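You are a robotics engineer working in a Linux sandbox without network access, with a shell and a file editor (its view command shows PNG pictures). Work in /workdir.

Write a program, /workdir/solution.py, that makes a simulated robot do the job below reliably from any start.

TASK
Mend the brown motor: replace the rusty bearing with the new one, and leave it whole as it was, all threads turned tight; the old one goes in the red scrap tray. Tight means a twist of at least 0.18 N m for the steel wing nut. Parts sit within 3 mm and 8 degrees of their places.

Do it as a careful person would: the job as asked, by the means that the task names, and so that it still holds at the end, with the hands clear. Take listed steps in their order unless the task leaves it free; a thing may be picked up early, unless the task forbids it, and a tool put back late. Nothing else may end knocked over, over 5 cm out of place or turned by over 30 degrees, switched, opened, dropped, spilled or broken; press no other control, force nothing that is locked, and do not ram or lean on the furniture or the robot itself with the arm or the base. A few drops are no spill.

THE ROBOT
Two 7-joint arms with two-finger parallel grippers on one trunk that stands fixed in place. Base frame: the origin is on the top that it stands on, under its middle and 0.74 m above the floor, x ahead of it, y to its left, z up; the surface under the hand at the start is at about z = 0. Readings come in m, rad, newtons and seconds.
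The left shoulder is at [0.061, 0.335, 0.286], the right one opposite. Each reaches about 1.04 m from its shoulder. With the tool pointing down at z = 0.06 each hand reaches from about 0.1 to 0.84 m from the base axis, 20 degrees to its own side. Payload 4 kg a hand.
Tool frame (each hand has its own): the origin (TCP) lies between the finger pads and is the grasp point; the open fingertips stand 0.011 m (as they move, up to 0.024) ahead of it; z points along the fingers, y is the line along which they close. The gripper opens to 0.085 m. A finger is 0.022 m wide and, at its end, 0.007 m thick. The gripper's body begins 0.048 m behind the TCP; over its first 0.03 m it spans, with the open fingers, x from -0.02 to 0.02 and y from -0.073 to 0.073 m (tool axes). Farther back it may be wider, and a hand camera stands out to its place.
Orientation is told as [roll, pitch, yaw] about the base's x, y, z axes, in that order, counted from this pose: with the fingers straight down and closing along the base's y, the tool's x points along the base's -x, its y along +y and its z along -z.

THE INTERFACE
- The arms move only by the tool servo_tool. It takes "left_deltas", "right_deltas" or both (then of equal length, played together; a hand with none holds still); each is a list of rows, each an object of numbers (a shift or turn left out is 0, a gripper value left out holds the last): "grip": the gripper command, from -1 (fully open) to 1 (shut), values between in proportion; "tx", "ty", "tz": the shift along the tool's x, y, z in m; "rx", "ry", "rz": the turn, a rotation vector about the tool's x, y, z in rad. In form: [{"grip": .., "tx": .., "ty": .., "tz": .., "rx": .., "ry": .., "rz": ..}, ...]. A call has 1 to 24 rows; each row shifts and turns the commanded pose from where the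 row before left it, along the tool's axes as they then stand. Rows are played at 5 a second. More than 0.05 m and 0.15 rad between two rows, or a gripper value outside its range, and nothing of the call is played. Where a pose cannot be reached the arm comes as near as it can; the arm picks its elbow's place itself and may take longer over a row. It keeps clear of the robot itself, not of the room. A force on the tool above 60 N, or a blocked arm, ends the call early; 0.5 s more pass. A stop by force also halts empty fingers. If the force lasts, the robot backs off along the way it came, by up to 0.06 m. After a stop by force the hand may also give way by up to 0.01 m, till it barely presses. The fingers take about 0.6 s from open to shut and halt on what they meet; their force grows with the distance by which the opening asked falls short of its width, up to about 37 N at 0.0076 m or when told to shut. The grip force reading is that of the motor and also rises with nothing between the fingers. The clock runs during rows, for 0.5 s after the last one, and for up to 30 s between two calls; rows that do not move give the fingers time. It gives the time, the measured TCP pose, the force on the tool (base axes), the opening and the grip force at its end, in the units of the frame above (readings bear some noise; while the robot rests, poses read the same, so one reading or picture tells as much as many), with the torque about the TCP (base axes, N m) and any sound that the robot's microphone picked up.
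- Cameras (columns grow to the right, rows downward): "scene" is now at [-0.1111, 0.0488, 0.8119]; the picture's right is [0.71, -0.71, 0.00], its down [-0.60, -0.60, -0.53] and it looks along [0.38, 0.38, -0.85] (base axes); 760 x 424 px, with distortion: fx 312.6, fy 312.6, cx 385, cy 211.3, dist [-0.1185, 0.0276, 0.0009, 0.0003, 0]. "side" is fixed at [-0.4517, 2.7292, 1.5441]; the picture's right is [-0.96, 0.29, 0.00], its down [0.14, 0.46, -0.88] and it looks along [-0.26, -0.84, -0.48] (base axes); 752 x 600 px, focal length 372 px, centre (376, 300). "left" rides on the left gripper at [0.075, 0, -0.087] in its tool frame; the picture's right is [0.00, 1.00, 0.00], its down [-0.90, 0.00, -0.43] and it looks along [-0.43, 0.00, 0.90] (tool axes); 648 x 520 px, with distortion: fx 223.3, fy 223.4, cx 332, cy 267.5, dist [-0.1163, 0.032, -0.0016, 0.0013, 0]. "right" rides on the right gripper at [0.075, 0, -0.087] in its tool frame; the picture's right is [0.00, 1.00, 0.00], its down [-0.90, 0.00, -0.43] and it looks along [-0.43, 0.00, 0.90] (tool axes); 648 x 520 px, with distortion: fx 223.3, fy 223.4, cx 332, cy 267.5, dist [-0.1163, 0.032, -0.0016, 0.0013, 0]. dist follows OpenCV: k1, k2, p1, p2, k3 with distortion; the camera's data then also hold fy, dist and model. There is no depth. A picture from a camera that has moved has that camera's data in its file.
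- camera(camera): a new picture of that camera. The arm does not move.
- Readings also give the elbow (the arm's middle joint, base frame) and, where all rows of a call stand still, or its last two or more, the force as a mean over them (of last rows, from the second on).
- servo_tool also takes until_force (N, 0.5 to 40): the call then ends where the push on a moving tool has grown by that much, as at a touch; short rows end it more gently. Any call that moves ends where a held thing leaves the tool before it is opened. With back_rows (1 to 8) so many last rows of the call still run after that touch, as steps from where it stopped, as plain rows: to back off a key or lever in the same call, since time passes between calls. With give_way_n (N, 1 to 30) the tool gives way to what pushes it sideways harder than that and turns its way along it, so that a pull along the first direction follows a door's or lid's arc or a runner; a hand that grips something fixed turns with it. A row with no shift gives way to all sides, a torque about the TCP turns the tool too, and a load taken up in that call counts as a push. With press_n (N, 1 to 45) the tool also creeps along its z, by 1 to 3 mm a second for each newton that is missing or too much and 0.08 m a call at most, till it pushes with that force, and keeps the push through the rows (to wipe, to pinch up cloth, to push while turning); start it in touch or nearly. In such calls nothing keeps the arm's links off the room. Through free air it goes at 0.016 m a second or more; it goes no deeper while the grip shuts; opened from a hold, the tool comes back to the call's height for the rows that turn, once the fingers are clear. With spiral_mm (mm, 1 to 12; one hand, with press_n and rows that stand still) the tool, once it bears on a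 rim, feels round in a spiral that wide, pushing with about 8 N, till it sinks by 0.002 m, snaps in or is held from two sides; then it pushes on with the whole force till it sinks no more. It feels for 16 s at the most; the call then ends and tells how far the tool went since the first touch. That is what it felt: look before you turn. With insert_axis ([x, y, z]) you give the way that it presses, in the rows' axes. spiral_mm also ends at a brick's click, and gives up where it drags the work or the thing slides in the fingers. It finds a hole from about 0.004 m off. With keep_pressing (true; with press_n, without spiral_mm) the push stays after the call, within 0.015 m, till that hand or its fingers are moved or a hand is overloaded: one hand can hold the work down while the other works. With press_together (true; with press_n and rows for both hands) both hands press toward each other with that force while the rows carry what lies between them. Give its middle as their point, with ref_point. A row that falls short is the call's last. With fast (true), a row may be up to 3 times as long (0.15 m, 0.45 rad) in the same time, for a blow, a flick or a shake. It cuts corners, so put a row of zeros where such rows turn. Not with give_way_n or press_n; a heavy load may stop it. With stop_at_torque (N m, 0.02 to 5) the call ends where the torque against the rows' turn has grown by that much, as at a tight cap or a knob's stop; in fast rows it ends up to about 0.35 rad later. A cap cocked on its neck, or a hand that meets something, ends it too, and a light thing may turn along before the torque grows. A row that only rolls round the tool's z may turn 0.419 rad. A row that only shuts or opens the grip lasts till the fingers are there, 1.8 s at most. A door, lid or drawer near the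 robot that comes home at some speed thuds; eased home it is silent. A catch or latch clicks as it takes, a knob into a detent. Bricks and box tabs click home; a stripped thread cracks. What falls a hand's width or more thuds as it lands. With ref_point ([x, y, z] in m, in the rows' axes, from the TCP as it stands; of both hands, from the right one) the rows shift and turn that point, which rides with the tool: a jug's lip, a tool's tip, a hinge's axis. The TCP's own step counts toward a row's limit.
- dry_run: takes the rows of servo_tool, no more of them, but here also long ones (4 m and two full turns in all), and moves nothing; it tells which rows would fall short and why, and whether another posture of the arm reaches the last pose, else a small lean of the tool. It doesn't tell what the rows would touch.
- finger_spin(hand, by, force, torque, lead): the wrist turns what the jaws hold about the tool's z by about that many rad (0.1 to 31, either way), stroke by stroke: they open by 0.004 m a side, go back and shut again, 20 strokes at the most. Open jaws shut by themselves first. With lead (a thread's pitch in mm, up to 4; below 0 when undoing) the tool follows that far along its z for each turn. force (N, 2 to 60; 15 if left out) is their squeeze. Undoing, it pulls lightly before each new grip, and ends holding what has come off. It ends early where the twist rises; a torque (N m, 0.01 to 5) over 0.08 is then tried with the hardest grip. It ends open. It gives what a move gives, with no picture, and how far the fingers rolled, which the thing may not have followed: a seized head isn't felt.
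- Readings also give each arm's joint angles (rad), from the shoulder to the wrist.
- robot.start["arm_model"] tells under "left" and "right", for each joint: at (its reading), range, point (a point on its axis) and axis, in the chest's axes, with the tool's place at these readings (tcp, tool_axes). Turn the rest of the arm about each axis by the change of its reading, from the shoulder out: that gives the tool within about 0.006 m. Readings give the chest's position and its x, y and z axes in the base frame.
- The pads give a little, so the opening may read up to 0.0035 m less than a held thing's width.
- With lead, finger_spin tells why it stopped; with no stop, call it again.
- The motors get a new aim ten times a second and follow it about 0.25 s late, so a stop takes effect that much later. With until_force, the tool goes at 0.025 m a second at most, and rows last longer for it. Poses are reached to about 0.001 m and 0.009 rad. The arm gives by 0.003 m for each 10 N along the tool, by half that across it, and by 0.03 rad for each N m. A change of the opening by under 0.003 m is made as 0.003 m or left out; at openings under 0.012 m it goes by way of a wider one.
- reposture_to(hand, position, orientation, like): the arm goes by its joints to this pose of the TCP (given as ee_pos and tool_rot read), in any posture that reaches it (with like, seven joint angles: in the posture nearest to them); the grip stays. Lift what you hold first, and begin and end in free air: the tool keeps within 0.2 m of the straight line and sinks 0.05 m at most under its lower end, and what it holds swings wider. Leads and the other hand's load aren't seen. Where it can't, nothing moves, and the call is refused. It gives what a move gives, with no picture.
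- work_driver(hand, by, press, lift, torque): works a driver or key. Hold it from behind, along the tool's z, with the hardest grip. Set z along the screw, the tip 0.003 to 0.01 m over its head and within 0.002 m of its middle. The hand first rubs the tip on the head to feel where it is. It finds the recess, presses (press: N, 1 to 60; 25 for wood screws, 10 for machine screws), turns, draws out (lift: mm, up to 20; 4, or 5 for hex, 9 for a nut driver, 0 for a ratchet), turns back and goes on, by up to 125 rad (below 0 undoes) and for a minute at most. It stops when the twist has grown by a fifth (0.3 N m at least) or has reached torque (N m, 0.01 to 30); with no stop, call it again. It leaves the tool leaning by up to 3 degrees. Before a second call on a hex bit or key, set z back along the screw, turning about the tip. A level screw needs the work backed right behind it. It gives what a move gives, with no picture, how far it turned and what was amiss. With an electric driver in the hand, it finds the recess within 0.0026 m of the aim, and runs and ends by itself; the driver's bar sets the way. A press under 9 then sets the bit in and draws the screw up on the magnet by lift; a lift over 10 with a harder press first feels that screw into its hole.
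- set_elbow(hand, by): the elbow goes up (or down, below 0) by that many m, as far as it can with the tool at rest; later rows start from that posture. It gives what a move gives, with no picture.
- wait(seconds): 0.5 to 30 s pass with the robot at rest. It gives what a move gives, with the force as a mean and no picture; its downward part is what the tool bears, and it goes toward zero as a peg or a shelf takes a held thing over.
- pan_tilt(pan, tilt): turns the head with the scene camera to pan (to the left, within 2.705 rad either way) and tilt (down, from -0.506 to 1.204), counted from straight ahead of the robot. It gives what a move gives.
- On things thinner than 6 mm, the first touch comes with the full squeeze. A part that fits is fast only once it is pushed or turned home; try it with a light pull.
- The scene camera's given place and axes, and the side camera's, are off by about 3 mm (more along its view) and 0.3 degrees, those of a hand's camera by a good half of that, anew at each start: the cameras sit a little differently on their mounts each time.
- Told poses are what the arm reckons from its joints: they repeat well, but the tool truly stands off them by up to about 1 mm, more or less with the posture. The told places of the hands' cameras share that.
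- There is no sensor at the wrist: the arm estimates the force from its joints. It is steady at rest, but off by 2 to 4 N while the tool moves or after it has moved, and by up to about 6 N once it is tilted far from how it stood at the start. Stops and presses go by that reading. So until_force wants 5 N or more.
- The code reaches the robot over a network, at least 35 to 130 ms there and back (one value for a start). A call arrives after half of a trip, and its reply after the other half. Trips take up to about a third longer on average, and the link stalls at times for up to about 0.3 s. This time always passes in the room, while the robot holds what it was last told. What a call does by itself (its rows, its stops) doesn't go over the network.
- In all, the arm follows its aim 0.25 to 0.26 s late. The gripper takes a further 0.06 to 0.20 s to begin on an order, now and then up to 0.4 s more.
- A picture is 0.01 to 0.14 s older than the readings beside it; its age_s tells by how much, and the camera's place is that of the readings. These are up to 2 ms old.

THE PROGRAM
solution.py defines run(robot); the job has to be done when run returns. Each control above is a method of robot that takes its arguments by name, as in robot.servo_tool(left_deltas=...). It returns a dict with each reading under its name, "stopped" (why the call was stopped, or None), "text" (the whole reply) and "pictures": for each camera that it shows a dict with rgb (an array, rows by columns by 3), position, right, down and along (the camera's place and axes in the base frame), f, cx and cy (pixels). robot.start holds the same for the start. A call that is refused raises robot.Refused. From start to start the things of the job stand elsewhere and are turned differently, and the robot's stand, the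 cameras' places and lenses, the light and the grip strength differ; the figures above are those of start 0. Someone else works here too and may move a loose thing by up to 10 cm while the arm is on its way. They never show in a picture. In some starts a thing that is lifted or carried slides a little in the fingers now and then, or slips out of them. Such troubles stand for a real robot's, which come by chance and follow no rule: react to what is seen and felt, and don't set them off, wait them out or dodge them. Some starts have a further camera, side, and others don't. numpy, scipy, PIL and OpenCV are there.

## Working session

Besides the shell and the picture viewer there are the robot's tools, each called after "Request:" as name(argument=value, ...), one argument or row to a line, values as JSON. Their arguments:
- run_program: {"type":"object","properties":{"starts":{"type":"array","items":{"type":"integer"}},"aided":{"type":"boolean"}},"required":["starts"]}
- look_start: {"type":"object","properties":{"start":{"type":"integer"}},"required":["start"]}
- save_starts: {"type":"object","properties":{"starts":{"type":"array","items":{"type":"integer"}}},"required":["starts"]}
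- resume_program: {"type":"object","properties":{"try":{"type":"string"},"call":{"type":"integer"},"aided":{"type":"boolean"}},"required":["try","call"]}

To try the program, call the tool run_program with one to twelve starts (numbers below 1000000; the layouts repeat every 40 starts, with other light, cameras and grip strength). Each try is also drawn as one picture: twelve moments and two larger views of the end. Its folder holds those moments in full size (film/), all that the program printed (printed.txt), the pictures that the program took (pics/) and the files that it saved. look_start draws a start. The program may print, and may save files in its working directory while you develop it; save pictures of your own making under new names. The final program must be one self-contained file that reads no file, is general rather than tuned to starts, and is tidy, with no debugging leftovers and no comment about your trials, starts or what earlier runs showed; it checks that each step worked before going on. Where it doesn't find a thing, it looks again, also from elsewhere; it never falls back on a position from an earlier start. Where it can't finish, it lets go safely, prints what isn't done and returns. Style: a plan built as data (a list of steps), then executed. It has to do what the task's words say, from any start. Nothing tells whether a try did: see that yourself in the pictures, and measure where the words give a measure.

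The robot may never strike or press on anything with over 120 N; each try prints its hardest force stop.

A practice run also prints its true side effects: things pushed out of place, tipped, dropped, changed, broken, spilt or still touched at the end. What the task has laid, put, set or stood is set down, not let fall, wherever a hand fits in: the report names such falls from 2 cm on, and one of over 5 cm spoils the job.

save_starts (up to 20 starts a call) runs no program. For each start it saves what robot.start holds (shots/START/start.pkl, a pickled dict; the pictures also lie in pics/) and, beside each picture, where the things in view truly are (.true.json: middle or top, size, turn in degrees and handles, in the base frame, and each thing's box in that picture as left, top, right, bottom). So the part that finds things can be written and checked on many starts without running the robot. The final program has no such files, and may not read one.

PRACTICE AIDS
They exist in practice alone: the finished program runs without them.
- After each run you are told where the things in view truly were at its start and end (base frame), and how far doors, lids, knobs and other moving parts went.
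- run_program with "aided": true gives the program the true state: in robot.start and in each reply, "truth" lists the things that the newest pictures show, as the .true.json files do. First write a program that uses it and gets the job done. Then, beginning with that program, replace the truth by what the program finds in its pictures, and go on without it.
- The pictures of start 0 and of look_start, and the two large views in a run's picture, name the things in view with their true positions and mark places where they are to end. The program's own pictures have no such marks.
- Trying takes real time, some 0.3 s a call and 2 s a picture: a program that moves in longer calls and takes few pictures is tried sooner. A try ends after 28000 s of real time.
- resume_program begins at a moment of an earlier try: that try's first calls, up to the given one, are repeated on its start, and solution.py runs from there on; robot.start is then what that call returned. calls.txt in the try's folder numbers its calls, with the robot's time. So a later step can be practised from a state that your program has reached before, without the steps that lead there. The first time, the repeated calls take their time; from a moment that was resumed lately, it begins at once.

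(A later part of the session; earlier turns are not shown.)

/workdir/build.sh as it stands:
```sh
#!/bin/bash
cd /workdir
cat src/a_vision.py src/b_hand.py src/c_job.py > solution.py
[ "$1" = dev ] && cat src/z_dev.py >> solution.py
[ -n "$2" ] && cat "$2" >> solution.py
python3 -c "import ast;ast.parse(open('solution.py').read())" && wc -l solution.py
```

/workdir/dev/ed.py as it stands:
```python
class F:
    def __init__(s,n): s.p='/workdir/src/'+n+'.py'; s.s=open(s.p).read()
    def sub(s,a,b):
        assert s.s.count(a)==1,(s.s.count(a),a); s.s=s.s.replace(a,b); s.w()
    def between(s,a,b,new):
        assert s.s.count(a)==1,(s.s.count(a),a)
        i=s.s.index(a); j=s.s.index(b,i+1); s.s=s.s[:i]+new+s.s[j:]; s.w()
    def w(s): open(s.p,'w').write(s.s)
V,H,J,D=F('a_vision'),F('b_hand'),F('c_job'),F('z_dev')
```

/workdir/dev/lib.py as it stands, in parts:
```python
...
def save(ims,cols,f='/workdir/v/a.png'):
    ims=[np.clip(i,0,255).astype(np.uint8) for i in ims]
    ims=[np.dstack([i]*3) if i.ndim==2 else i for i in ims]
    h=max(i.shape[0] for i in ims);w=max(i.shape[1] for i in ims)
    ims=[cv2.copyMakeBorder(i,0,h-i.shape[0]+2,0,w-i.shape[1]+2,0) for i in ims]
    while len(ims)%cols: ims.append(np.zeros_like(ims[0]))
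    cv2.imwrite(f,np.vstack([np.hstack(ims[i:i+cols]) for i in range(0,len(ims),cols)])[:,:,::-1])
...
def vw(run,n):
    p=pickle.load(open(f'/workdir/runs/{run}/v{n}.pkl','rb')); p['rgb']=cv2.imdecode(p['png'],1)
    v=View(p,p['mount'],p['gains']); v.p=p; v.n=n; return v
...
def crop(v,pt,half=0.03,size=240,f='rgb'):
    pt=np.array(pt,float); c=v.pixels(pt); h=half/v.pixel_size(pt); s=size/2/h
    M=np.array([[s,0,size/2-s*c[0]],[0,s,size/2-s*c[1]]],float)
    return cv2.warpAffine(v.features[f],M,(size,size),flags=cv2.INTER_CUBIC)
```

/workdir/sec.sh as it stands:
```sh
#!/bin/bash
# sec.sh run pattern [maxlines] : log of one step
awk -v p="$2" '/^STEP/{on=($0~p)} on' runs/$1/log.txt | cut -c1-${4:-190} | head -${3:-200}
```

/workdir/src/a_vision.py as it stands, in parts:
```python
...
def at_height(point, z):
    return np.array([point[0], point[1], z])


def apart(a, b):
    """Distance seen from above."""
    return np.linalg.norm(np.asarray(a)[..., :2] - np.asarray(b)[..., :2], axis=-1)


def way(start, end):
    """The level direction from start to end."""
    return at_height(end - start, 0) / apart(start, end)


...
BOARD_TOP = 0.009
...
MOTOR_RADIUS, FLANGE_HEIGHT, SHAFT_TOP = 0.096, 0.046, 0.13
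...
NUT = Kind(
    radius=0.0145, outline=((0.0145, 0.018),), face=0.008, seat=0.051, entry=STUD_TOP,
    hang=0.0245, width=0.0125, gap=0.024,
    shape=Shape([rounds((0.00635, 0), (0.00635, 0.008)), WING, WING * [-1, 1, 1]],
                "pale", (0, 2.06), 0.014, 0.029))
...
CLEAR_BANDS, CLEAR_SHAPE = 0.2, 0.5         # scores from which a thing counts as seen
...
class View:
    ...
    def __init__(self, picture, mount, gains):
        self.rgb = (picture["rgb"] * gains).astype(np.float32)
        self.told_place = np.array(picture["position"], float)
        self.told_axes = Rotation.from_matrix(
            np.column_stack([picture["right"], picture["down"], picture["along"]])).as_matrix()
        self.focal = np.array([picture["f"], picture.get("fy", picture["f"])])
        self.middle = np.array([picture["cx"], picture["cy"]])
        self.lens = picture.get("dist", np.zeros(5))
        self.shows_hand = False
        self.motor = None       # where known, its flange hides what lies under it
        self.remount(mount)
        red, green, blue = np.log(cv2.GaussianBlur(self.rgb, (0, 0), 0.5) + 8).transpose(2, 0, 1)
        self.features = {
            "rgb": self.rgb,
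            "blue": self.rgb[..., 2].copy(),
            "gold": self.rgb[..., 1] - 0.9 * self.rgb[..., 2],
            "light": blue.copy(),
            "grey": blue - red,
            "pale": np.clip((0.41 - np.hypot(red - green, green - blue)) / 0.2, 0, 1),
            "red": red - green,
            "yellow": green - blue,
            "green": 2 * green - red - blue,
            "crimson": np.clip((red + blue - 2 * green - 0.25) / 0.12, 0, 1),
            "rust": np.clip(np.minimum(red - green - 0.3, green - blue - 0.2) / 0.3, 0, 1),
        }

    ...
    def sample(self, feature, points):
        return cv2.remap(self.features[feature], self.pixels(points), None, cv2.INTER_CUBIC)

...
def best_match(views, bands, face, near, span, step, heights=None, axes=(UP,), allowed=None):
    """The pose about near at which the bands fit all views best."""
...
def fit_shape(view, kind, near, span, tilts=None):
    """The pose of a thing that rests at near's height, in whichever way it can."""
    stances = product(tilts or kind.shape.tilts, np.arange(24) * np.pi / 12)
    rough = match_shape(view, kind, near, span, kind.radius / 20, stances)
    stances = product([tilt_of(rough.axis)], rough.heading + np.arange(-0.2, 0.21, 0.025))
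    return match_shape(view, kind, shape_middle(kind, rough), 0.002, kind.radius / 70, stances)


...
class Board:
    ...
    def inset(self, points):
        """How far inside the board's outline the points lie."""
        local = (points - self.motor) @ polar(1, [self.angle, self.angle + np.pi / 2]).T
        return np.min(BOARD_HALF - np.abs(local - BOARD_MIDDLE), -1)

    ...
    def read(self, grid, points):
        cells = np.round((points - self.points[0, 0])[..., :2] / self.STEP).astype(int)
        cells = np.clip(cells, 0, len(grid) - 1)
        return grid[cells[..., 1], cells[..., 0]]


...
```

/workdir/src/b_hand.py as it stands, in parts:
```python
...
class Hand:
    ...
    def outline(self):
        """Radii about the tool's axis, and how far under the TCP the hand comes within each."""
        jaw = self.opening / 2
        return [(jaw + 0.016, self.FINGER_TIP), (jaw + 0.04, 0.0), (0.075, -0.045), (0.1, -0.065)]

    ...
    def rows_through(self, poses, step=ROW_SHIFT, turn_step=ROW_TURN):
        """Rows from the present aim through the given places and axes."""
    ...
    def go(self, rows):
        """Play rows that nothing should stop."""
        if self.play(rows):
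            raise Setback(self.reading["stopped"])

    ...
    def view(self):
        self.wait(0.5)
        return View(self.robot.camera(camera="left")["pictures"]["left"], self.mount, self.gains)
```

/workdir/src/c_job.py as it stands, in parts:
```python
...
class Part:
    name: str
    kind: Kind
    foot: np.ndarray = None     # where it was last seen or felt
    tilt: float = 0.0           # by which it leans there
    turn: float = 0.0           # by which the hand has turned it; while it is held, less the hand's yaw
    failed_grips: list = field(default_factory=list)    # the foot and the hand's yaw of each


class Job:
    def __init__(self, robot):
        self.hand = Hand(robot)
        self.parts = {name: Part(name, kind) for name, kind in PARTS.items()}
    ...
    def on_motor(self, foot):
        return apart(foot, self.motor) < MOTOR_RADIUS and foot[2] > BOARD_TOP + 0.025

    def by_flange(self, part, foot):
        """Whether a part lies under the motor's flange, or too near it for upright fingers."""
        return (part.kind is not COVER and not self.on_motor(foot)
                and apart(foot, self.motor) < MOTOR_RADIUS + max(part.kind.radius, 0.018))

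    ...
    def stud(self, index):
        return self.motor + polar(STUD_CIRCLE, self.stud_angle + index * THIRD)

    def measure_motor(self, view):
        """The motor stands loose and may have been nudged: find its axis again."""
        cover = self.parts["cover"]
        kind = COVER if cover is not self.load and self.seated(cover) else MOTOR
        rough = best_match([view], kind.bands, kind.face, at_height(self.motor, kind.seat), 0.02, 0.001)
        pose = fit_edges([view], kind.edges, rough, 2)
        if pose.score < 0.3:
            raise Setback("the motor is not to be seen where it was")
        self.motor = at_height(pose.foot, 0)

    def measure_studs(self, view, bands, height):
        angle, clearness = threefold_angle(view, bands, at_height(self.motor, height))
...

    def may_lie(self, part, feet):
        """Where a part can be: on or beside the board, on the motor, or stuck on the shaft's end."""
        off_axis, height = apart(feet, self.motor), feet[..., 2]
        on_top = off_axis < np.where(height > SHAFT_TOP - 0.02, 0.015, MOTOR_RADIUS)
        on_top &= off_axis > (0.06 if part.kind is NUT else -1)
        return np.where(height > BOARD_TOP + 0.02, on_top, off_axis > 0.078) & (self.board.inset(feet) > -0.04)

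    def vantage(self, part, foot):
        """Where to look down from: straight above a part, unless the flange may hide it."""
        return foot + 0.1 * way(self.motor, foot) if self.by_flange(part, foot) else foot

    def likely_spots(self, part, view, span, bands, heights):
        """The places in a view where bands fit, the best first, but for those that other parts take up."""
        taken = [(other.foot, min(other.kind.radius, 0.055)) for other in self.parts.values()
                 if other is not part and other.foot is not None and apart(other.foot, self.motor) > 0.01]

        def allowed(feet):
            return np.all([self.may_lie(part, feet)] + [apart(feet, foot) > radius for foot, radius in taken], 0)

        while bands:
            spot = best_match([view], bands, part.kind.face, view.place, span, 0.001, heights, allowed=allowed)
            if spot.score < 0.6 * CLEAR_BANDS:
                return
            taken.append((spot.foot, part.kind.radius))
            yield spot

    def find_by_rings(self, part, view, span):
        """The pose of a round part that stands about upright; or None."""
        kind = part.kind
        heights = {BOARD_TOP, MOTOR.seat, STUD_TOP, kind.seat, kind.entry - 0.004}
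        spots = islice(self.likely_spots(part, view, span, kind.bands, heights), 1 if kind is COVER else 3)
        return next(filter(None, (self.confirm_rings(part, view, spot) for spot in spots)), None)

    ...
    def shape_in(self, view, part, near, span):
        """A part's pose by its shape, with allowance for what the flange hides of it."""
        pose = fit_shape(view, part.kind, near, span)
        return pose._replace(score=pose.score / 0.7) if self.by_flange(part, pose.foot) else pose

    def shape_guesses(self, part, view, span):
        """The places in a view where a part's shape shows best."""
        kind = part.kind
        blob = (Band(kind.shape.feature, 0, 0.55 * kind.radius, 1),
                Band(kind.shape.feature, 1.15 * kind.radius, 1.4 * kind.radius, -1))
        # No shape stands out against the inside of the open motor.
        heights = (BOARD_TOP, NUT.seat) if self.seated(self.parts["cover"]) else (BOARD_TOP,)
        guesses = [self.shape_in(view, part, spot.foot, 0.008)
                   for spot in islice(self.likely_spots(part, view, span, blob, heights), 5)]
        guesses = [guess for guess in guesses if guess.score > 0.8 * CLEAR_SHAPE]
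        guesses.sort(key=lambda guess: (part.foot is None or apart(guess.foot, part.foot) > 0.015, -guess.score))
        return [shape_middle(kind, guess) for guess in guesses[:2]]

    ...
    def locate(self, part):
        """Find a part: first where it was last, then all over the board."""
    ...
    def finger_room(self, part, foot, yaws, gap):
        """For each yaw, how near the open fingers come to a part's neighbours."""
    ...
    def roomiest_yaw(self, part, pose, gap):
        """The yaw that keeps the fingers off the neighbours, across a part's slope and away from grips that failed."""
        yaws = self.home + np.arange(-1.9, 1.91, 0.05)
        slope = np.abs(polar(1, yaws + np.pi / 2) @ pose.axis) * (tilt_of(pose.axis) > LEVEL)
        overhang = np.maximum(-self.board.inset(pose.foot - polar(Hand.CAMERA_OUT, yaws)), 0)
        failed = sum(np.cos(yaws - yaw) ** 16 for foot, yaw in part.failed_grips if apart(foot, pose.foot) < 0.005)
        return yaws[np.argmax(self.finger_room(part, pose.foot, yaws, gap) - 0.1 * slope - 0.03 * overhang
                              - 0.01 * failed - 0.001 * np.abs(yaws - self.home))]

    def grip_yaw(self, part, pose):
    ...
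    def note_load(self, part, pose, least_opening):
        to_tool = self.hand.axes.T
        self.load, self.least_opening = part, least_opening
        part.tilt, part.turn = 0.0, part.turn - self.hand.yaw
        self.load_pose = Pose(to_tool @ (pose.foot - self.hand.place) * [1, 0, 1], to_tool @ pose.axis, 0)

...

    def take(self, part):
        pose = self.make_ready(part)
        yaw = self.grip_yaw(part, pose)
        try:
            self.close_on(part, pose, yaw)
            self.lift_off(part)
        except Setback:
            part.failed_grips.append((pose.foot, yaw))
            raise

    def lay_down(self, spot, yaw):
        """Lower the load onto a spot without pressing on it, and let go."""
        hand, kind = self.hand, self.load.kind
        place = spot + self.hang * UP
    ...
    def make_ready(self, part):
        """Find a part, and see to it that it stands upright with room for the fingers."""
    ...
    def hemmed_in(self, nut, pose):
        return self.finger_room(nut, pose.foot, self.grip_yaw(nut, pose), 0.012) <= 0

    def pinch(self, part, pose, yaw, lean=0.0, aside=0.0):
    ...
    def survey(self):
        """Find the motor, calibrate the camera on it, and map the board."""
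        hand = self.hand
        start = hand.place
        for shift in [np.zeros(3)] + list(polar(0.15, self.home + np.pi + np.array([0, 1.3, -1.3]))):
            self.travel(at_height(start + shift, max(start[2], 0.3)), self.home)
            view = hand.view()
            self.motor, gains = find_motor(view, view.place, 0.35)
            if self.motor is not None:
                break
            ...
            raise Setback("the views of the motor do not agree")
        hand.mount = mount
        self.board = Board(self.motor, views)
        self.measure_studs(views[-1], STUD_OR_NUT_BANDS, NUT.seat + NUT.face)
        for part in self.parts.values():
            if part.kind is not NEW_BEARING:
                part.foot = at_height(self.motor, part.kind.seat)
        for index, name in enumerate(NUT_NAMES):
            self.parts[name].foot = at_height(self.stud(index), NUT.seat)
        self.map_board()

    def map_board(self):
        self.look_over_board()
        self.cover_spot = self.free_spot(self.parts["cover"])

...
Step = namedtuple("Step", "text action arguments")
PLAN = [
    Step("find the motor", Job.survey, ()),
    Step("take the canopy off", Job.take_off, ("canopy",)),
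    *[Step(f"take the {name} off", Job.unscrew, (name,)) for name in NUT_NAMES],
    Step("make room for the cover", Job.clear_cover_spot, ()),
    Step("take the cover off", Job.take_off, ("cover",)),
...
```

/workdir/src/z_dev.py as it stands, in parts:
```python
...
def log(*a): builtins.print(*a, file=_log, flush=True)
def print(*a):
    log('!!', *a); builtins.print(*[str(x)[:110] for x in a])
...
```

```bash
cd /workdir && grep -n -E '#48[0-9] |#49[0-9] ' runs/029_start222/log.txt | sed -E 's/ rel\[[^]]*\]//g' | cut -c1-250 | head -22; echo ...; awk '/not to be found/{on=1} on' runs/029_start222/log.txt | sed -E 's/ rel\[[^]]*\]//g' | cut -c1-260 | head -16; grep -n -B3 -A4 '>unwind' runs/029_start222/log.txt | sed -E 's/ rel\[[^]]*\]//g' | cut -c1-260 | head -24
```

```text
739:  #480 959s 9r  [357.7 482.9 58.8] r4,1,2.754 F-1,-0,0 M-0.09 o23.7 J0.2,0.6,0.9,1.8  
741:  #481 961s 8r until_=8 [358.2 482.7 33.6] r4,1,2.754 F-1,-1,3 M0.29 o23.7 J0.1,0.7,0.8,1.9  
743:  #482 962s 1r  [358.2 482.7 33.7] r4,1,2.754 F-1,-1,3 M0.29 o12.7 J0.1,0.7,0.8,1.9  
744:  #483 963s 2r  [357.9 483.0 39.6] r2,1,2.754 F-1,0,0 M-0.06 o12.7 J0.1,0.7,0.8,1.8  
745:  #484 964s 4r  [358.0 482.9 76.9] r2,1,2.754 F0,-2,-1 M-0.11 o12.7 J0.2,0.6,1.0,1.7  
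746:  #485 966s 8r  [400.9 527.8 99.2] r0,5,2.754 F-0,0,2 M0.25 o12.7 J0.1,0.7,1.0,1.7  
749:  #487 968s 2r  [401.5 528.1 92.3] r-1,3,2.735 F0,1,2 M-0.42 o11.2 J0.1,0.7,1.0,1.7 CHAOS: the held thing left the tool  T:stenut[401.0 529.0 66.0]t0y137
754:  #489 971s 3r  [401.0 527.0 118.9] r0,4,2.754 F1,1,0 M0.15 o3.2 J0.2,0.6,1.0,1.6   T:newbea[481.0 554.0 74.0]t0y168 motcov[481.0 554.0 72.0]t0y-129 stenut[401.0 527.0 90.0]t3y158 ceimot[481.0 554.0 71.0]t0y-129
755:  #490 973s 0r second=1.5 [400.9 527.3 118.7] r0,4,2.754 F1,1,0 M0.16 o3.2 J0.2,0.6,1.0,1.6  
758:  #492 975s 1r  [400.9 527.3 118.6] r0,4,2.754 F1,1,0 M0.16 o14.8 J0.2,0.6,1.0,1.6   T:stenut[400.0 550.0 57.0]t90y176
759:  #493 977s 4r  [400.9 528.3 169.1] r0,5,2.754 F-2,0,1 M0.13 o14.8 J0.2,0.5,1.1,1.5  
760:  #494 978s 1r  [401.1 528.1 174.9] r2,5,2.754 F-1,1,1 M0.06 o14.8 J0.2,0.5,1.1,1.5  
761:  #495 979s 6r  [409.5 552.9 175.2] r0,4,3.138 F-1,2,1 M0.08 o14.8 J0.2,0.6,1.2,1.2  
762:  #497 PIC v71 T:stenut[495.0 639.0 60.0]t0y129
766:  #498 983s 6r  [325.5 522.9 174.8] r0,4,3.138 F-0,-0,1 M-0.01 o14.8 J0.3,0.5,1.3,1.3  
...
!! set the second wing nut on its stud: the second wing nut is not to be found
 >recover 
  #540 1055s 10r  [406.3 553.5 175.4] r4,3,3.133 F-0,-1,1 M0.15 o14.8 J-0.7,0.4,-0.1,0.5  
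  #542 PIC v85
 =best_match (v85) . 0.0000 [481.4 552.8 48.4] 0.0200 0.0010 -> P([489.4 544.8 48.4] t0.0@0 s0.14 h0)
 =fit_edges (v85) . P([489.4 544.8 48.4] t0.0@0 s0.14 h0) 2 -> P([488.2 545.9 48.4] t0.0@0 s0.13 h0)
!! set the second wing nut on its stud: the motor is not to be seen where it was
 >recover 
  #544 1059s 4r  [406.4 553.6 175.4] r4,3,3.133 F-0,-0,1 M0.15 o14.8 J-0.7,0.4,-0.1,0.5  
  #546 PIC v86
 =best_match (v86) . 0.0000 [481.4 552.8 48.4] 0.0200 0.0010 -> P([489.4 544.8 48.4] t0.0@0 s0.15 h0)
 =fit_edges (v86) . P([489.4 544.8 48.4] t0.0@0 s0.15 h0) 2 -> P([487.9 545.3 48.4] t0.0@0 s0.15 h0)
!! set the second wing nut on its stud: the motor is not to be seen where it was
 >recover 
  #548 1062s 4r  [406.4 553.6 175.4] r4,3,3.133 F-0,-0,1 M0.15 o14.8 J-0.7,0.4,-0.1,0.5  
  #550 PIC v87
440-  #297 600s 8r  [306.6 431.4 269.8] r2,2,3.131 F-1,0,1 M0.05 o49.6 J-1.9,-0.2,-1.3,0.7  
441-  #299 PIC v37
442- =best_match (v37) . 0.0110 [382.4 432.9 363.3] 0.2200 0.0010 {0.0484, 0.126, 0.0648, 0.068, 0.009} -> P([482.4 492.9 48.4] t0.0@0 s0.35 h0)
443: >unwind -3.1510
444-  #300 604s 3r  [306.6 431.8 329.6] r0,3,3.131 F0,-1,1 M0.01 o49.6 J-1.8,-0.3,-1.1,0.8  
445-  #301 608s 0r hand=left positi=[0.476751553217754, 0.49803074101975175, 0.33] orient=[0.0, 0.0, -3.1510000000000002] like=[0.0, 0.5, 0.0, 1.3, 0.0, 1.4, 0.0] [476.4 497.9 330.4] r3,-2,3.135 F-2,1,2 M0.14 o49.6 J-0.4,0.3,0.0,0.4  
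446-  #302 610s 7r  [407.5 494.4 174.5] r0,2,3.126 F-0,-0,1 M0.13 o50.0 J-0.4,0.3,0.0,0.5  
447-  #304 PIC v38
--
810- =fit_shape v77 . [413.4 758.1 9.0] 0.0080 -> P([417.7 757.2 18.8] t62.0@177 s0.45 h177)
811- =best_match (v77) . 0.0080 [608.4 660.1 364.0] 0.2200 0.0010 (0.0090) -> P([576.4 867.1 9.0] t0.0@0 s0.25 h0)
812- =fit_shape v77 . [576.4 867.1 9.0] 0.0080 -> P([572.4 866.4 18.8] t62.0@-19 s0.14 h341)
813: >unwind -3.1510
814-  #516 1009s 3r  [532.2 657.8 331.2] r2,1,3.136 F-1,1,2 M-0.11 o14.8 J2.2,-0.8,2.3,0.4  
815-  #517 1017s 0r hand=left positi=[0.42946736322146745, 0.5879123806245451, 0.33] orient=[0.0, 0.0, -3.1510000000000002] like=[0.0, 0.5, 0.0, 1.3, 0.0, 1.4, 0.0] [429.4 587.8 330.1] r-4,-2,3.133 F-1,1,2 M0.22 o14.8 J-0.6,0.3,0.1,0.6  
816-  #518 1019s 9r  [337.1 758.2 173.9] r2,3,3.133 F-1,-1,0 M0.19 o14.8 J-1.0,0.6,0.1,1.1  
817-  #520 PIC v78
```

```bash
cd /workdir && cat dev/lib.py; ./sec.sh 029_start230 'second wing nut off' 900 220 | grep -v -E '=best_match|PIC|>settle|=fit_edges|=threefold' | sed -E 's/ J[-0-9.,]+//; s/ T:.*//' | grep -B14 -m1 'held fast' | cut -c1-170
```

```text
import sys,pickle,json,glob,os,time
exec(open('/workdir/src/a_vision.py').read())
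np.set_printoptions(precision=2,suppress=True,linewidth=200)
def save(ims,cols,f='/workdir/v/a.png'):
    ims=[np.clip(i,0,255).astype(np.uint8) for i in ims]
    ims=[np.dstack([i]*3) if i.ndim==2 else i for i in ims]
    h=max(i.shape[0] for i in ims);w=max(i.shape[1] for i in ims)
    ims=[cv2.copyMakeBorder(i,0,h-i.shape[0]+2,0,w-i.shape[1]+2,0) for i in ims]
    while len(ims)%cols: ims.append(np.zeros_like(ims[0]))
    cv2.imwrite(f,np.vstack([np.hstack(ims[i:i+cols]) for i in range(0,len(ims),cols)])[:,:,::-1])
def startpic(n):
    s=pickle.load(open(f'/workdir/shots/{n}/start.pkl','rb'))
    d=json.load(open(f'/workdir/shots/{n}/pics/000_left.true.json'))
    return dict(s['pictures']['left'],truth=d if isinstance(d,list) else d.get('things',d))
def pk(f): return pickle.load(open('/workdir/runs/'+f+'.pkl','rb'))
def truth(p,name): return [t for t in p['truth'] if name in t['name'] and 'centre' in t]
def ortho(v,c,half,res,f='rgb'): return v.sample(f,plane_grid(np.array(c,float),UP,int(half/res),res))[::-1]
def vw(run,n):
    p=pickle.load(open(f'/workdir/runs/{run}/v{n}.pkl','rb')); p['rgb']=cv2.imdecode(p['png'],1)
    v=View(p,p['mount'],p['gains']); v.p=p; v.n=n; return v
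def nviews(run): return len(glob.glob(f'/workdir/runs/{run}/v*.pkl'))
def crop(v,pt,half=0.03,size=240,f='rgb'):
    pt=np.array(pt,float); c=v.pixels(pt); h=half/v.pixel_size(pt); s=size/2/h
    M=np.array([[s,0,size/2-s*c[0]],[0,s,size/2-s*c[1]]],float)
    return cv2.warpAffine(v.features[f],M,(size,size),flags=cv2.INTER_CUBIC)

 =fit_shape v57 . [547.2 493.9 51.0] 0.0200 -> P([547.4 493.6 51.0] t0.0@0 s0.78 h135)
 =grip_yaw second wing nut P([547.4 493.6 51.0] t0.0@0 s0.78 h135) -> -2.3562
 =hemmed_in second wing nut P([547.4 493.6 51.0] t0.0@0 s0.78 h135) -> True
 >pinch second wing nut P([547.4 493.6 51.0] t0.0@0 s0.78 h135) -3.3360
  #284 516s 1r  [473.2 478.1 174.7] r4,0,-2.936 F0,1,-0 M-0.05 o42.9  
  #285 518s 8r  [546.9 493.6 136.4] r2,2,2.951 F1,-1,-0 M-0.01 o42.9  
  #286 521s 12r until_=8 [547.2 493.2 84.5] r2,2,2.951 F3,-0,3 M0.11 o42.9  
  #287 522s 5r until_=8 [547.2 493.2 76.3] r2,2,2.951 F2,-0,3 M0.01 o42.9  
  #288 524s 2r until_=7 [547.3 493.2 76.5] r2,2,2.951 F2,-0,2 M0.01 o42.9  
  #289 525s 1r  [547.4 493.6 76.6] r0,2,2.953 F5,1,2 M0.18 o12.1  
  #290 526s 2r  [546.5 493.0 76.5] r2,2,2.946 F6,0,-8 M-0.10 o12.1  
  #291 527s 1r  [546.4 492.8 76.4] r2,2,2.946 F1,-1,2 M0.03 o24.2  
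  #292 528s 2r  [546.6 493.0 112.5] r2,2,2.946 F1,-2,0 M0.04 o24.2  
!! take the second wing nut off: the second wing nut is held fast
```

```bash
cd /workdir && python3 - <<'EOF'
exec(open('dev/lib.py').read())
ims=[]
for n in (24,25,31):
    v=vw('029_start230',n)
    ims+= [crop(v,[0.403,0.712,0.008],0.05,300), crop(v,[0.403,0.712,0.008],0.05,300,'pale')*255]
save([ims[i] for i in (0,2,4,1,3,5)],3)
EOF
./sec.sh 029_start229 'put the cover back' 900 240 | grep -v -E '=best_match|PIC|>settle|=threefold' | sed -E 's/ J[-0-9.,]+//' | awk '/CHAOS/{on=1} on' | grep -E 'T:|!!|CHAOS|=fit|>|until' | cut -c1-220 | head -52
```

```text
CHAOS cover row 5 [535.6 636.1 193.3]
  #389 778s 16r  [535.6 636.1 193.3] r3,-2,-3.117 F-1,1,-2 M-0.07 o0.0 CHAOS: the held thing left the tool  T:motcov[554.0 665.0 61.0]t18y-136 rel[18.4 28.9 -132.3]
!! put the cover back: CHAOS: the held thing left the tool
 >recover 
!! freeing the hand: the cover slipped out
 >recover 
 >locate cover
 =fit_edges (v59 v60) . P([550.0 660.5 34.0] t0.0@0 s0.68 h0) 5 -> P([548.8 659.3 37.9] t17.6@47 s0.88 h0)
 >locate cover
 =fit_edges (v61 v62) . P([549.3 660.6 34.0] t0.0@0 s0.68 h0) 5 -> P([550.0 660.9 35.2] t4.7@34 s0.36 h0)
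 =match_leaning (v61) . [548.8 658.1 261.7] 0.1200 -> P([550.1 660.8 34.3] t9.9@-116 s0.72 h0)
 =match_leaning (v63 v64) . [550.1 660.8 34.3] 0.0400 -> P([548.6 658.8 36.1] t19.4@49 s0.70 h0)
 =fit_edges (v63 v64) . P([548.6 658.8 36.1] t19.4@49 s0.70 h0) 5 -> P([549.0 659.2 37.5] t17.5@48 s0.91 h0)
 =grip_yaw cover P([549.0 659.2 37.5] t17.5@48 s0.91 h0) -> -2.3091
 >close_on cover P([549.0 659.2 37.5] t17.5@48 s0.91 h0) -2.3091
  #420 855s 8r until_=8 [559.5 670.4 86.4] r4,-305,-2.307 F-2,1,-1 M-0.04 o69.8  
 >lay_down [596.3 736.3 9.0] -3.1140
  #425 863s 10r  [596.4 735.6 77.9] r6,-3,-3.112 F-0,2,-5 M-0.03 o44.6   T:motcov[596.0 736.0 51.0]t0y178 rel[-0.4 0.4 -26.9]
  #426 866s 10r until_=6 [596.8 735.9 60.2] r6,-2,-3.112 F-1,2,-6 M-0.01 o44.6  
 >locate cover
 =fit_edges (v65 v66) . P([596.7 736.1 8.0] t0.0@0 s0.76 h0) 5 -> P([596.9 735.8 9.0] t0.1@-30 s0.95 h0)
 =fit_edges (v67) . P([483.9 553.3 48.4] t0.0@0 s1.16 h0) 2 -> P([484.1 553.1 48.4] t0.0@0 s1.00 h0)
 >locate cover
 =fit_edges (v68 v69) . P([596.3 735.8 8.0] t0.0@0 s0.76 h0) 5 -> P([596.9 735.7 9.2] t0.1@-124 s0.96 h0)
 =grip_yaw cover P([596.8 735.7 9.0] t0.0@0 s0.96 h0) -> -3.1140
 >close_on cover P([596.8 735.7 9.0] t0.0@0 s0.96 h0) -3.1140
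  #446 894s 5r  [596.6 735.3 85.4] r2,0,-3.114 F-1,0,-1 M0.00 o70.6   T:motcov[593.0 706.0 33.0]t0y176 rel[-3.6 -29.3 -52.4]
  #447 896s 8r until_=8 [596.5 735.9 73.0] r5,0,-3.115 F-1,2,1 M-0.22 o70.9 TOUCH 
  #448 897s 4r until_=8 [596.5 736.1 73.0] r4,0,-3.115 F-2,2,0 M-0.27 o70.9 TOUCH 
!! put the cover back: the fingers met something beside the cover
 >recover 
 >locate cover
 =fit_edges (v70 v71) . P([593.0 705.3 8.0] t0.0@0 s0.76 h0) 5 -> P([593.0 705.6 8.9] t0.1@94 s0.94 h0)
 =fit_edges (v72) . P([484.1 553.1 48.4] t0.0@0 s1.17 h0) 2 -> P([484.0 553.1 48.4] t0.0@0 s1.00 h0)
 >locate cover
 =fit_edges (v73 v74) . P([593.2 706.1 8.0] t0.0@0 s0.75 h0) 5 -> P([593.0 705.8 9.1] t0.1@13 s0.96 h0)
 =grip_yaw cover P([593.0 705.8 9.0] t0.0@0 s0.96 h0) -> -3.1140
 >close_on cover P([593.0 705.8 9.0] t0.0@0 s0.96 h0) -3.1140
  #470 930s 8r until_=8 [592.6 705.8 60.2] r4,0,-3.115 F-1,2,-2 M-0.10 o70.6  
 =fit_edges (v75) . P([592.9 706.2 34.4] t0.0@91 s0.57 h0) 5 -> P([592.7 706.0 34.6] t0.2@99 s0.67 h0)
 >hold_over_shaft -2.3100
  #477 939s 4r  [592.2 705.8 127.2] r3,0,-3.114 F-1,1,-5 M-0.20 o44.6   T:motcov[594.0 706.0 99.0]t10y175 rel[1.8 0.2 -28.2]
  #478 940s 3r  [593.1 705.7 126.8] r-4,-5,-2.312 F-2,3,-4 M-0.14 o44.6   T:motcov[593.0 708.0 99.0]t9y-139 rel[-0.1 2.3 -27.8]
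  #479 944s 15r  [484.4 556.2 197.1] r-7,11,-2.309 F2,7,0 M-0.15 o43.6   T:motcov[493.0 567.0 178.0]t73y-177 rel[8.6 10.8 -19.1]
 =fit_edges (v76) . P([472.7 565.8 152.0] t0.7@-103 s0.09 h0) 5 -> P([473.3 566.1 151.2] t0.9@4 s0.23 h0)
!! put the cover back: the cover has shifted in the fingers
 >recover 
 >lay_down [596.3 736.3 9.0] -3.1140
  #483 950s 3r  [485.3 554.3 196.8] r-9,14,-3.115 F2,5,-2 M-0.23 o43.6   T:motcov[498.0 555.0 178.0]t75y134 rel[12.7 0.7 -18.8]
  #484 954s 17r  [599.1 736.6 87.1] r-7,9,-3.115 F0,-0,13 M-0.18 o46.4   T:motcov[624.0 738.0 104.0]t60y165 rel[24.9 1.4 16.9]
  #485 955s 15r until_=6 [599.4 737.0 85.1] r-6,4,-3.115 F-2,1,-4 M-0.08 o46.4 TOUCH  T:motcov[626.0 739.0 103.0]t58y167 rel[26.6 2.0 17.9]
  #486 957s 14r until_=6 [600.2 736.6 84.8] r-6,5,-3.115 F-1,1,-4 M-0.02 o46.4 TOUCH 
```

View /workdir/v/a.png

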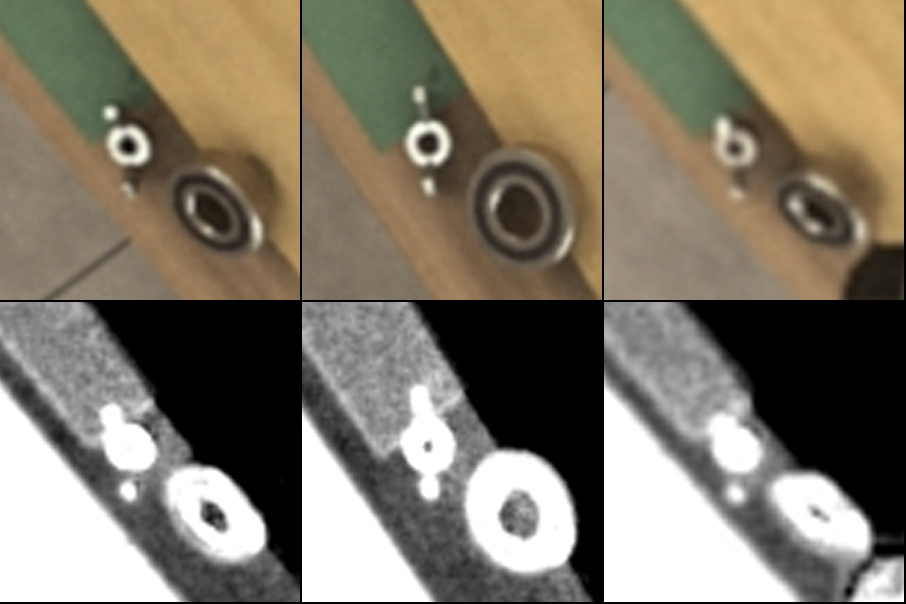

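```bash
cd /workdir && python3 - <<'EOF'
import re,glob
tot=0
for f in sorted(glob.glob('runs/0[12][0-9]_*/log.txt')):
    r=f.split('/')[1]
    if int(r[:3])<16: continue
    s=open(f).read()
    if 'take the cover off' not in s: continue
    tot+=1
    out=[];step=''
    chaos=False
    for l in s.split('\n'):
        if l.startswith('STEP'): step=l[5:22]; chaos=False
        if l.startswith('CHAOS'): chaos=True
        if 'cover' in step:
            m=re.search(r'#(\d+) .* o(\d+\.\d) .*motcov\[[^]]*\]t(\d+)y\S+ rel\[([^]]*)\]',l)
            if m and 40<float(m[2])<48 and (int(m[3])>=3 or float(m[4].split()[2])<-32) and not chaos: out.append(f"{step[:4]}#{m[1]}:t{m[3]},z{m[4].split()[2]}")
            if l.startswith('!!') and not chaos and ('left the tool' in l or 'shifted' in l): out.append(step[:4]+':'+('SLIP' if 'left the' in l else 'SHIFTED'))
    if out: print(r,' '.join(out[:7]))
print(tot)
EOF
python3 - <<'EOF'
exec(open('/workdir/dev/lib.py').read())
def pale2(v,k):
    red, green, blue = np.log(cv2.GaussianBlur(v.rgb, (0, 0), 0.5) + 8).transpose(2, 0, 1)
    return np.clip((0.41 - np.hypot(np.maximum(red - green, k*(green-red)), green - blue)) / 0.2, 0, 1)
for n in (24,25,26,31):
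    v=vw('029_start230',n); o=[]
    for k in (1,1.6,2.5):
        v.features['pale']=pale2(v,k)
        p=fit_shape(v,NUT,np.array([.403,.718,0.0]),0.008); o.append(round(p.score,2))
    print(n,o,p.foot*1e3)
import random; random.seed(1)
res=[]
for f in random.sample(glob.glob('/workdir/runs/02[89]*/log.txt'),14):
    run=f.split('/')[-2]
    import re
    L=[m for m in re.findall(r'=fit_shape v(\d+) \. \[([^]]*)\] (0.0060|0.0200) -> P\(\[([^]]*)\] t0.0@\S+ s(\S+) ',open(f).read()) if float(m[4])>.55]
    for m in random.sample(L,3):
        v=vw(run,int(m[0])); o=[]
        for k in (1,1.6,2.5):
            v.features['pale']=pale2(v,k)
            o.append(fit_shape(v,NUT,np.array(m[3].split(),float)/1e3,0.004,tilts=[0]).score)
        res.append(o)
res=np.array(res); print(res.mean(0),res.min(0),(res-res[:,:1]).min(0))
EOF
```

```text
016_start23 put #343:t0,z-34.8
018_start14 take#225:t0,z-33.2
021_start33 take:SLIP
025_start18 take:SLIP put :SLIP
025_start28 put #644:t0,z-34.2
025_start7 put #421:t0,z-33.3
028_start215 take#245:t0,z-32.3
91
24 [0.37, 0.41, 0.47] [402.28 720.17   0.  ]
25 [0.32, 0.38, 0.49] [403.52 719.97   0.  ]
26 [0.32, 0.37, 0.47] [403.93 719.86   0.  ]
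31 [0.34, 0.37, 0.41] [401.76 719.97   0.  ]
[0.76 0.76 0.76] [0.63 0.63 0.63] [0. 0. 0.]
```

```bash
cd /workdir && cat > /tmp/e.py <<'EOF'
exec(open('/workdir/dev/ed.py').read())
V.sub('''            "pale": np.clip((0.41 - np.hypot(red - green, green - blue)) / 0.2, 0, 1),
''', '''            "pale": np.clip((0.41 - np.hypot(np.maximum(red - green, 2.5 * (green - red)), green - blue)) / 0.2, 0, 1),
''')
J.sub('''        self.motor = at_height(pose.foot, 0)

    def measure_studs''', '''        shift = at_height(pose.foot, 0) - self.motor
        for part in self.parts.values():
            if part.foot is not None and self.on_motor(part.foot):
                part.foot = part.foot + shift
        self.motor = self.motor + shift

    def measure_studs''')
J.sub('''"""The motor stands loose and may have been nudged: find its axis again."""''',
      '''"""The motor stands loose and may have been nudged, with all that is on it: find its axis again."""''')
J.between('''    def may_lie(self, part, feet):''', '''    def vantage(''', '''    def may_lie(self, part, feet):
        """Where a part can be: on or beside the board, on the motor or on the shaft's end, but not in another."""
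        off_axis, height = apart(feet, self.motor), feet[..., 2]
        on_top = off_axis < np.where(height > SHAFT_TOP - 0.02, 0.015, MOTOR_RADIUS)
        on_top &= off_axis > (0.06 if part.kind is NUT else -1)
        able = np.where(height > BOARD_TOP + 0.02, on_top, off_axis > 0.078) & (self.board.inset(feet) > -0.04)
        for other in self.parts.values():
            if other is not part and other.foot is not None and apart(other.foot, self.motor) > 0.01:
                able &= apart(feet, other.foot) > min(other.kind.radius, 0.055)
        return able

''')
J.between('''        """The places in a view where bands fit, the best first, but''', '''    def find_by_rings(''', '''        """The places in a view where bands fit, the best first."""
        given = []

        def allowed(feet):
            return np.all([self.may_lie(part, feet)] + [apart(feet, foot) > part.kind.radius for foot in given], 0)

        while bands:
            spot = best_match([view], bands, part.kind.face, view.place, span, 0.001, heights, allowed=allowed)
            if spot.score < 0.6 * CLEAR_BANDS:
                return
            given.append(spot.foot)
            yield spot

''')
J.between('''        """A part's pose by its shape, with allowance''', '''    def shape_guesses(''', '''        """A part's pose by its shape, with allowance for what the flange hides and for the paler table."""
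        pose = fit_shape(view, part.kind, near, span)
        shown = 0.7 if self.by_flange(part, pose.foot) else 0.85 if self.board.inset(pose.foot) < 0 else 1.0
        return pose._replace(score=pose.score / shown)

''')
J.sub('''        failed = sum(np.cos(yaws - yaw) ** 16 for foot, yaw in part.failed_grips if apart(foot, pose.foot) < 0.005)
''', '''        failed = sum(np.cos(yaws - yaw) ** 16 for yaw in part.failed_yaws())
''')
J.sub('''    failed_grips: list = field(default_factory=list)    # the foot and the hand's yaw of each
''', '''    failed_grips: list = field(default_factory=list)    # the foot and the hand's yaw of each

    def failed_yaws(self):
        """The yaws of the grips that failed where the part now is."""
        return [yaw for foot, yaw in self.failed_grips if apart(foot, self.foot) < 0.005]
''')
J.sub('''        return self.finger_room(nut, pose.foot, self.grip_yaw(nut, pose), 0.012) <= 0
''', '''        """Whether the fingers cannot get at a nut's hub, so that it has to be taken by its wings."""
        return len(nut.failed_yaws()) > 1 or self.finger_room(nut, pose.foot, self.grip_yaw(nut, pose), 0.012) <= 0
''')
J.sub('''            part.failed_grips.append((pose.foot, yaw))
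            raise
''', '''            part.failed_grips.append((pose.foot, yaw))
            raise
        under_flange = MOTOR_RADIUS + part.kind.radius + 0.006 - apart(pose.foot, self.motor)
        if under_flange > 0 and pose.foot[2] < BOARD_TOP + 0.005:
            hand.go(hand.rows_through([(hand.aim + under_flange * way(self.motor, pose.foot), hand.aim_axes)], 0.005))
''')
J.sub('''    def take(self, part):
        pose = self.make_ready(part)
''', '''    def take(self, part):
        """Pick a part up, and draw it sideways if its rim would catch under the flange."""
        hand, pose = self.hand, self.make_ready(part)
''')
EOF
python3 /tmp/e.py && ./build.sh && awk 'length>120{print FILENAME": "FNR}' src/[abc]_*.py; grep -n "self.motor = \|self.motor, \w* = \|, self.motor, " src/c_job.py
```

```text
1596 solution.py
31:        self.motor = self.board = self.tray = self.stud_angle = self.cover_spot = None
140:        self.motor = self.motor + shift
562:            self.motor, gains = find_motor(view, view.place, 0.35)
574:        mount, self.motor, miss = fit_mount(views, at_height(self.motor, COVER.seat), hand.mount)
```

```bash
cd /workdir && cat > /tmp/e.py <<'EOF'
exec(open('/workdir/dev/ed.py').read())
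J.sub('''        part.tilt, part.turn = 0.0, part.turn - self.hand.yaw
''', '''        part.tilt, part.turn, part.failed_grips = 0.0, part.turn - self.hand.yaw, []
''')
J.sub('''            self.parts[name].foot = at_height(self.stud(index), NUT.seat)
        self.map_board()
''', '''            self.parts[name].foot = at_height(self.stud(index), NUT.seat)

    def look_for(self, name):
        self.locate(self.parts[name])
''')
J.sub('''"""Find the motor, calibrate the camera on it, and map the board."""''', '''"""Find the motor, calibrate the camera on it, and find the board's outline."""''')
J.sub('''    Step("find the motor", Job.survey, ()),
''', '''    Step("find the motor", Job.survey, ()),
    Step("find the new bearing", Job.look_for, ("new bearing",)),
    Step("choose a place for the cover", Job.map_board, ()),
''')
EOF
python3 /tmp/e.py && ./build.sh dev dev/chaos.py && python3 - <<'EOF'
import re,glob,collections
# how the new bearing was found so far: best scores at first locate
S=[]
for f in glob.glob('/workdir/runs/02[4-9]*/log.txt'):
    s=open(f).read()
    i=s.find('STEP fit the new bearing')
    if i<0: continue
    j=s.find('>locate new',s.find('>locate new',i)+5)
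    S.append(s[i:j].count('PIC'))
print(collections.Counter(S))
EOF
```

```text
1732 solution.py
Counter({4: 21, 11: 17, 10: 5, 3: 2, 12: 1, 18: 1, 13: 1})
```

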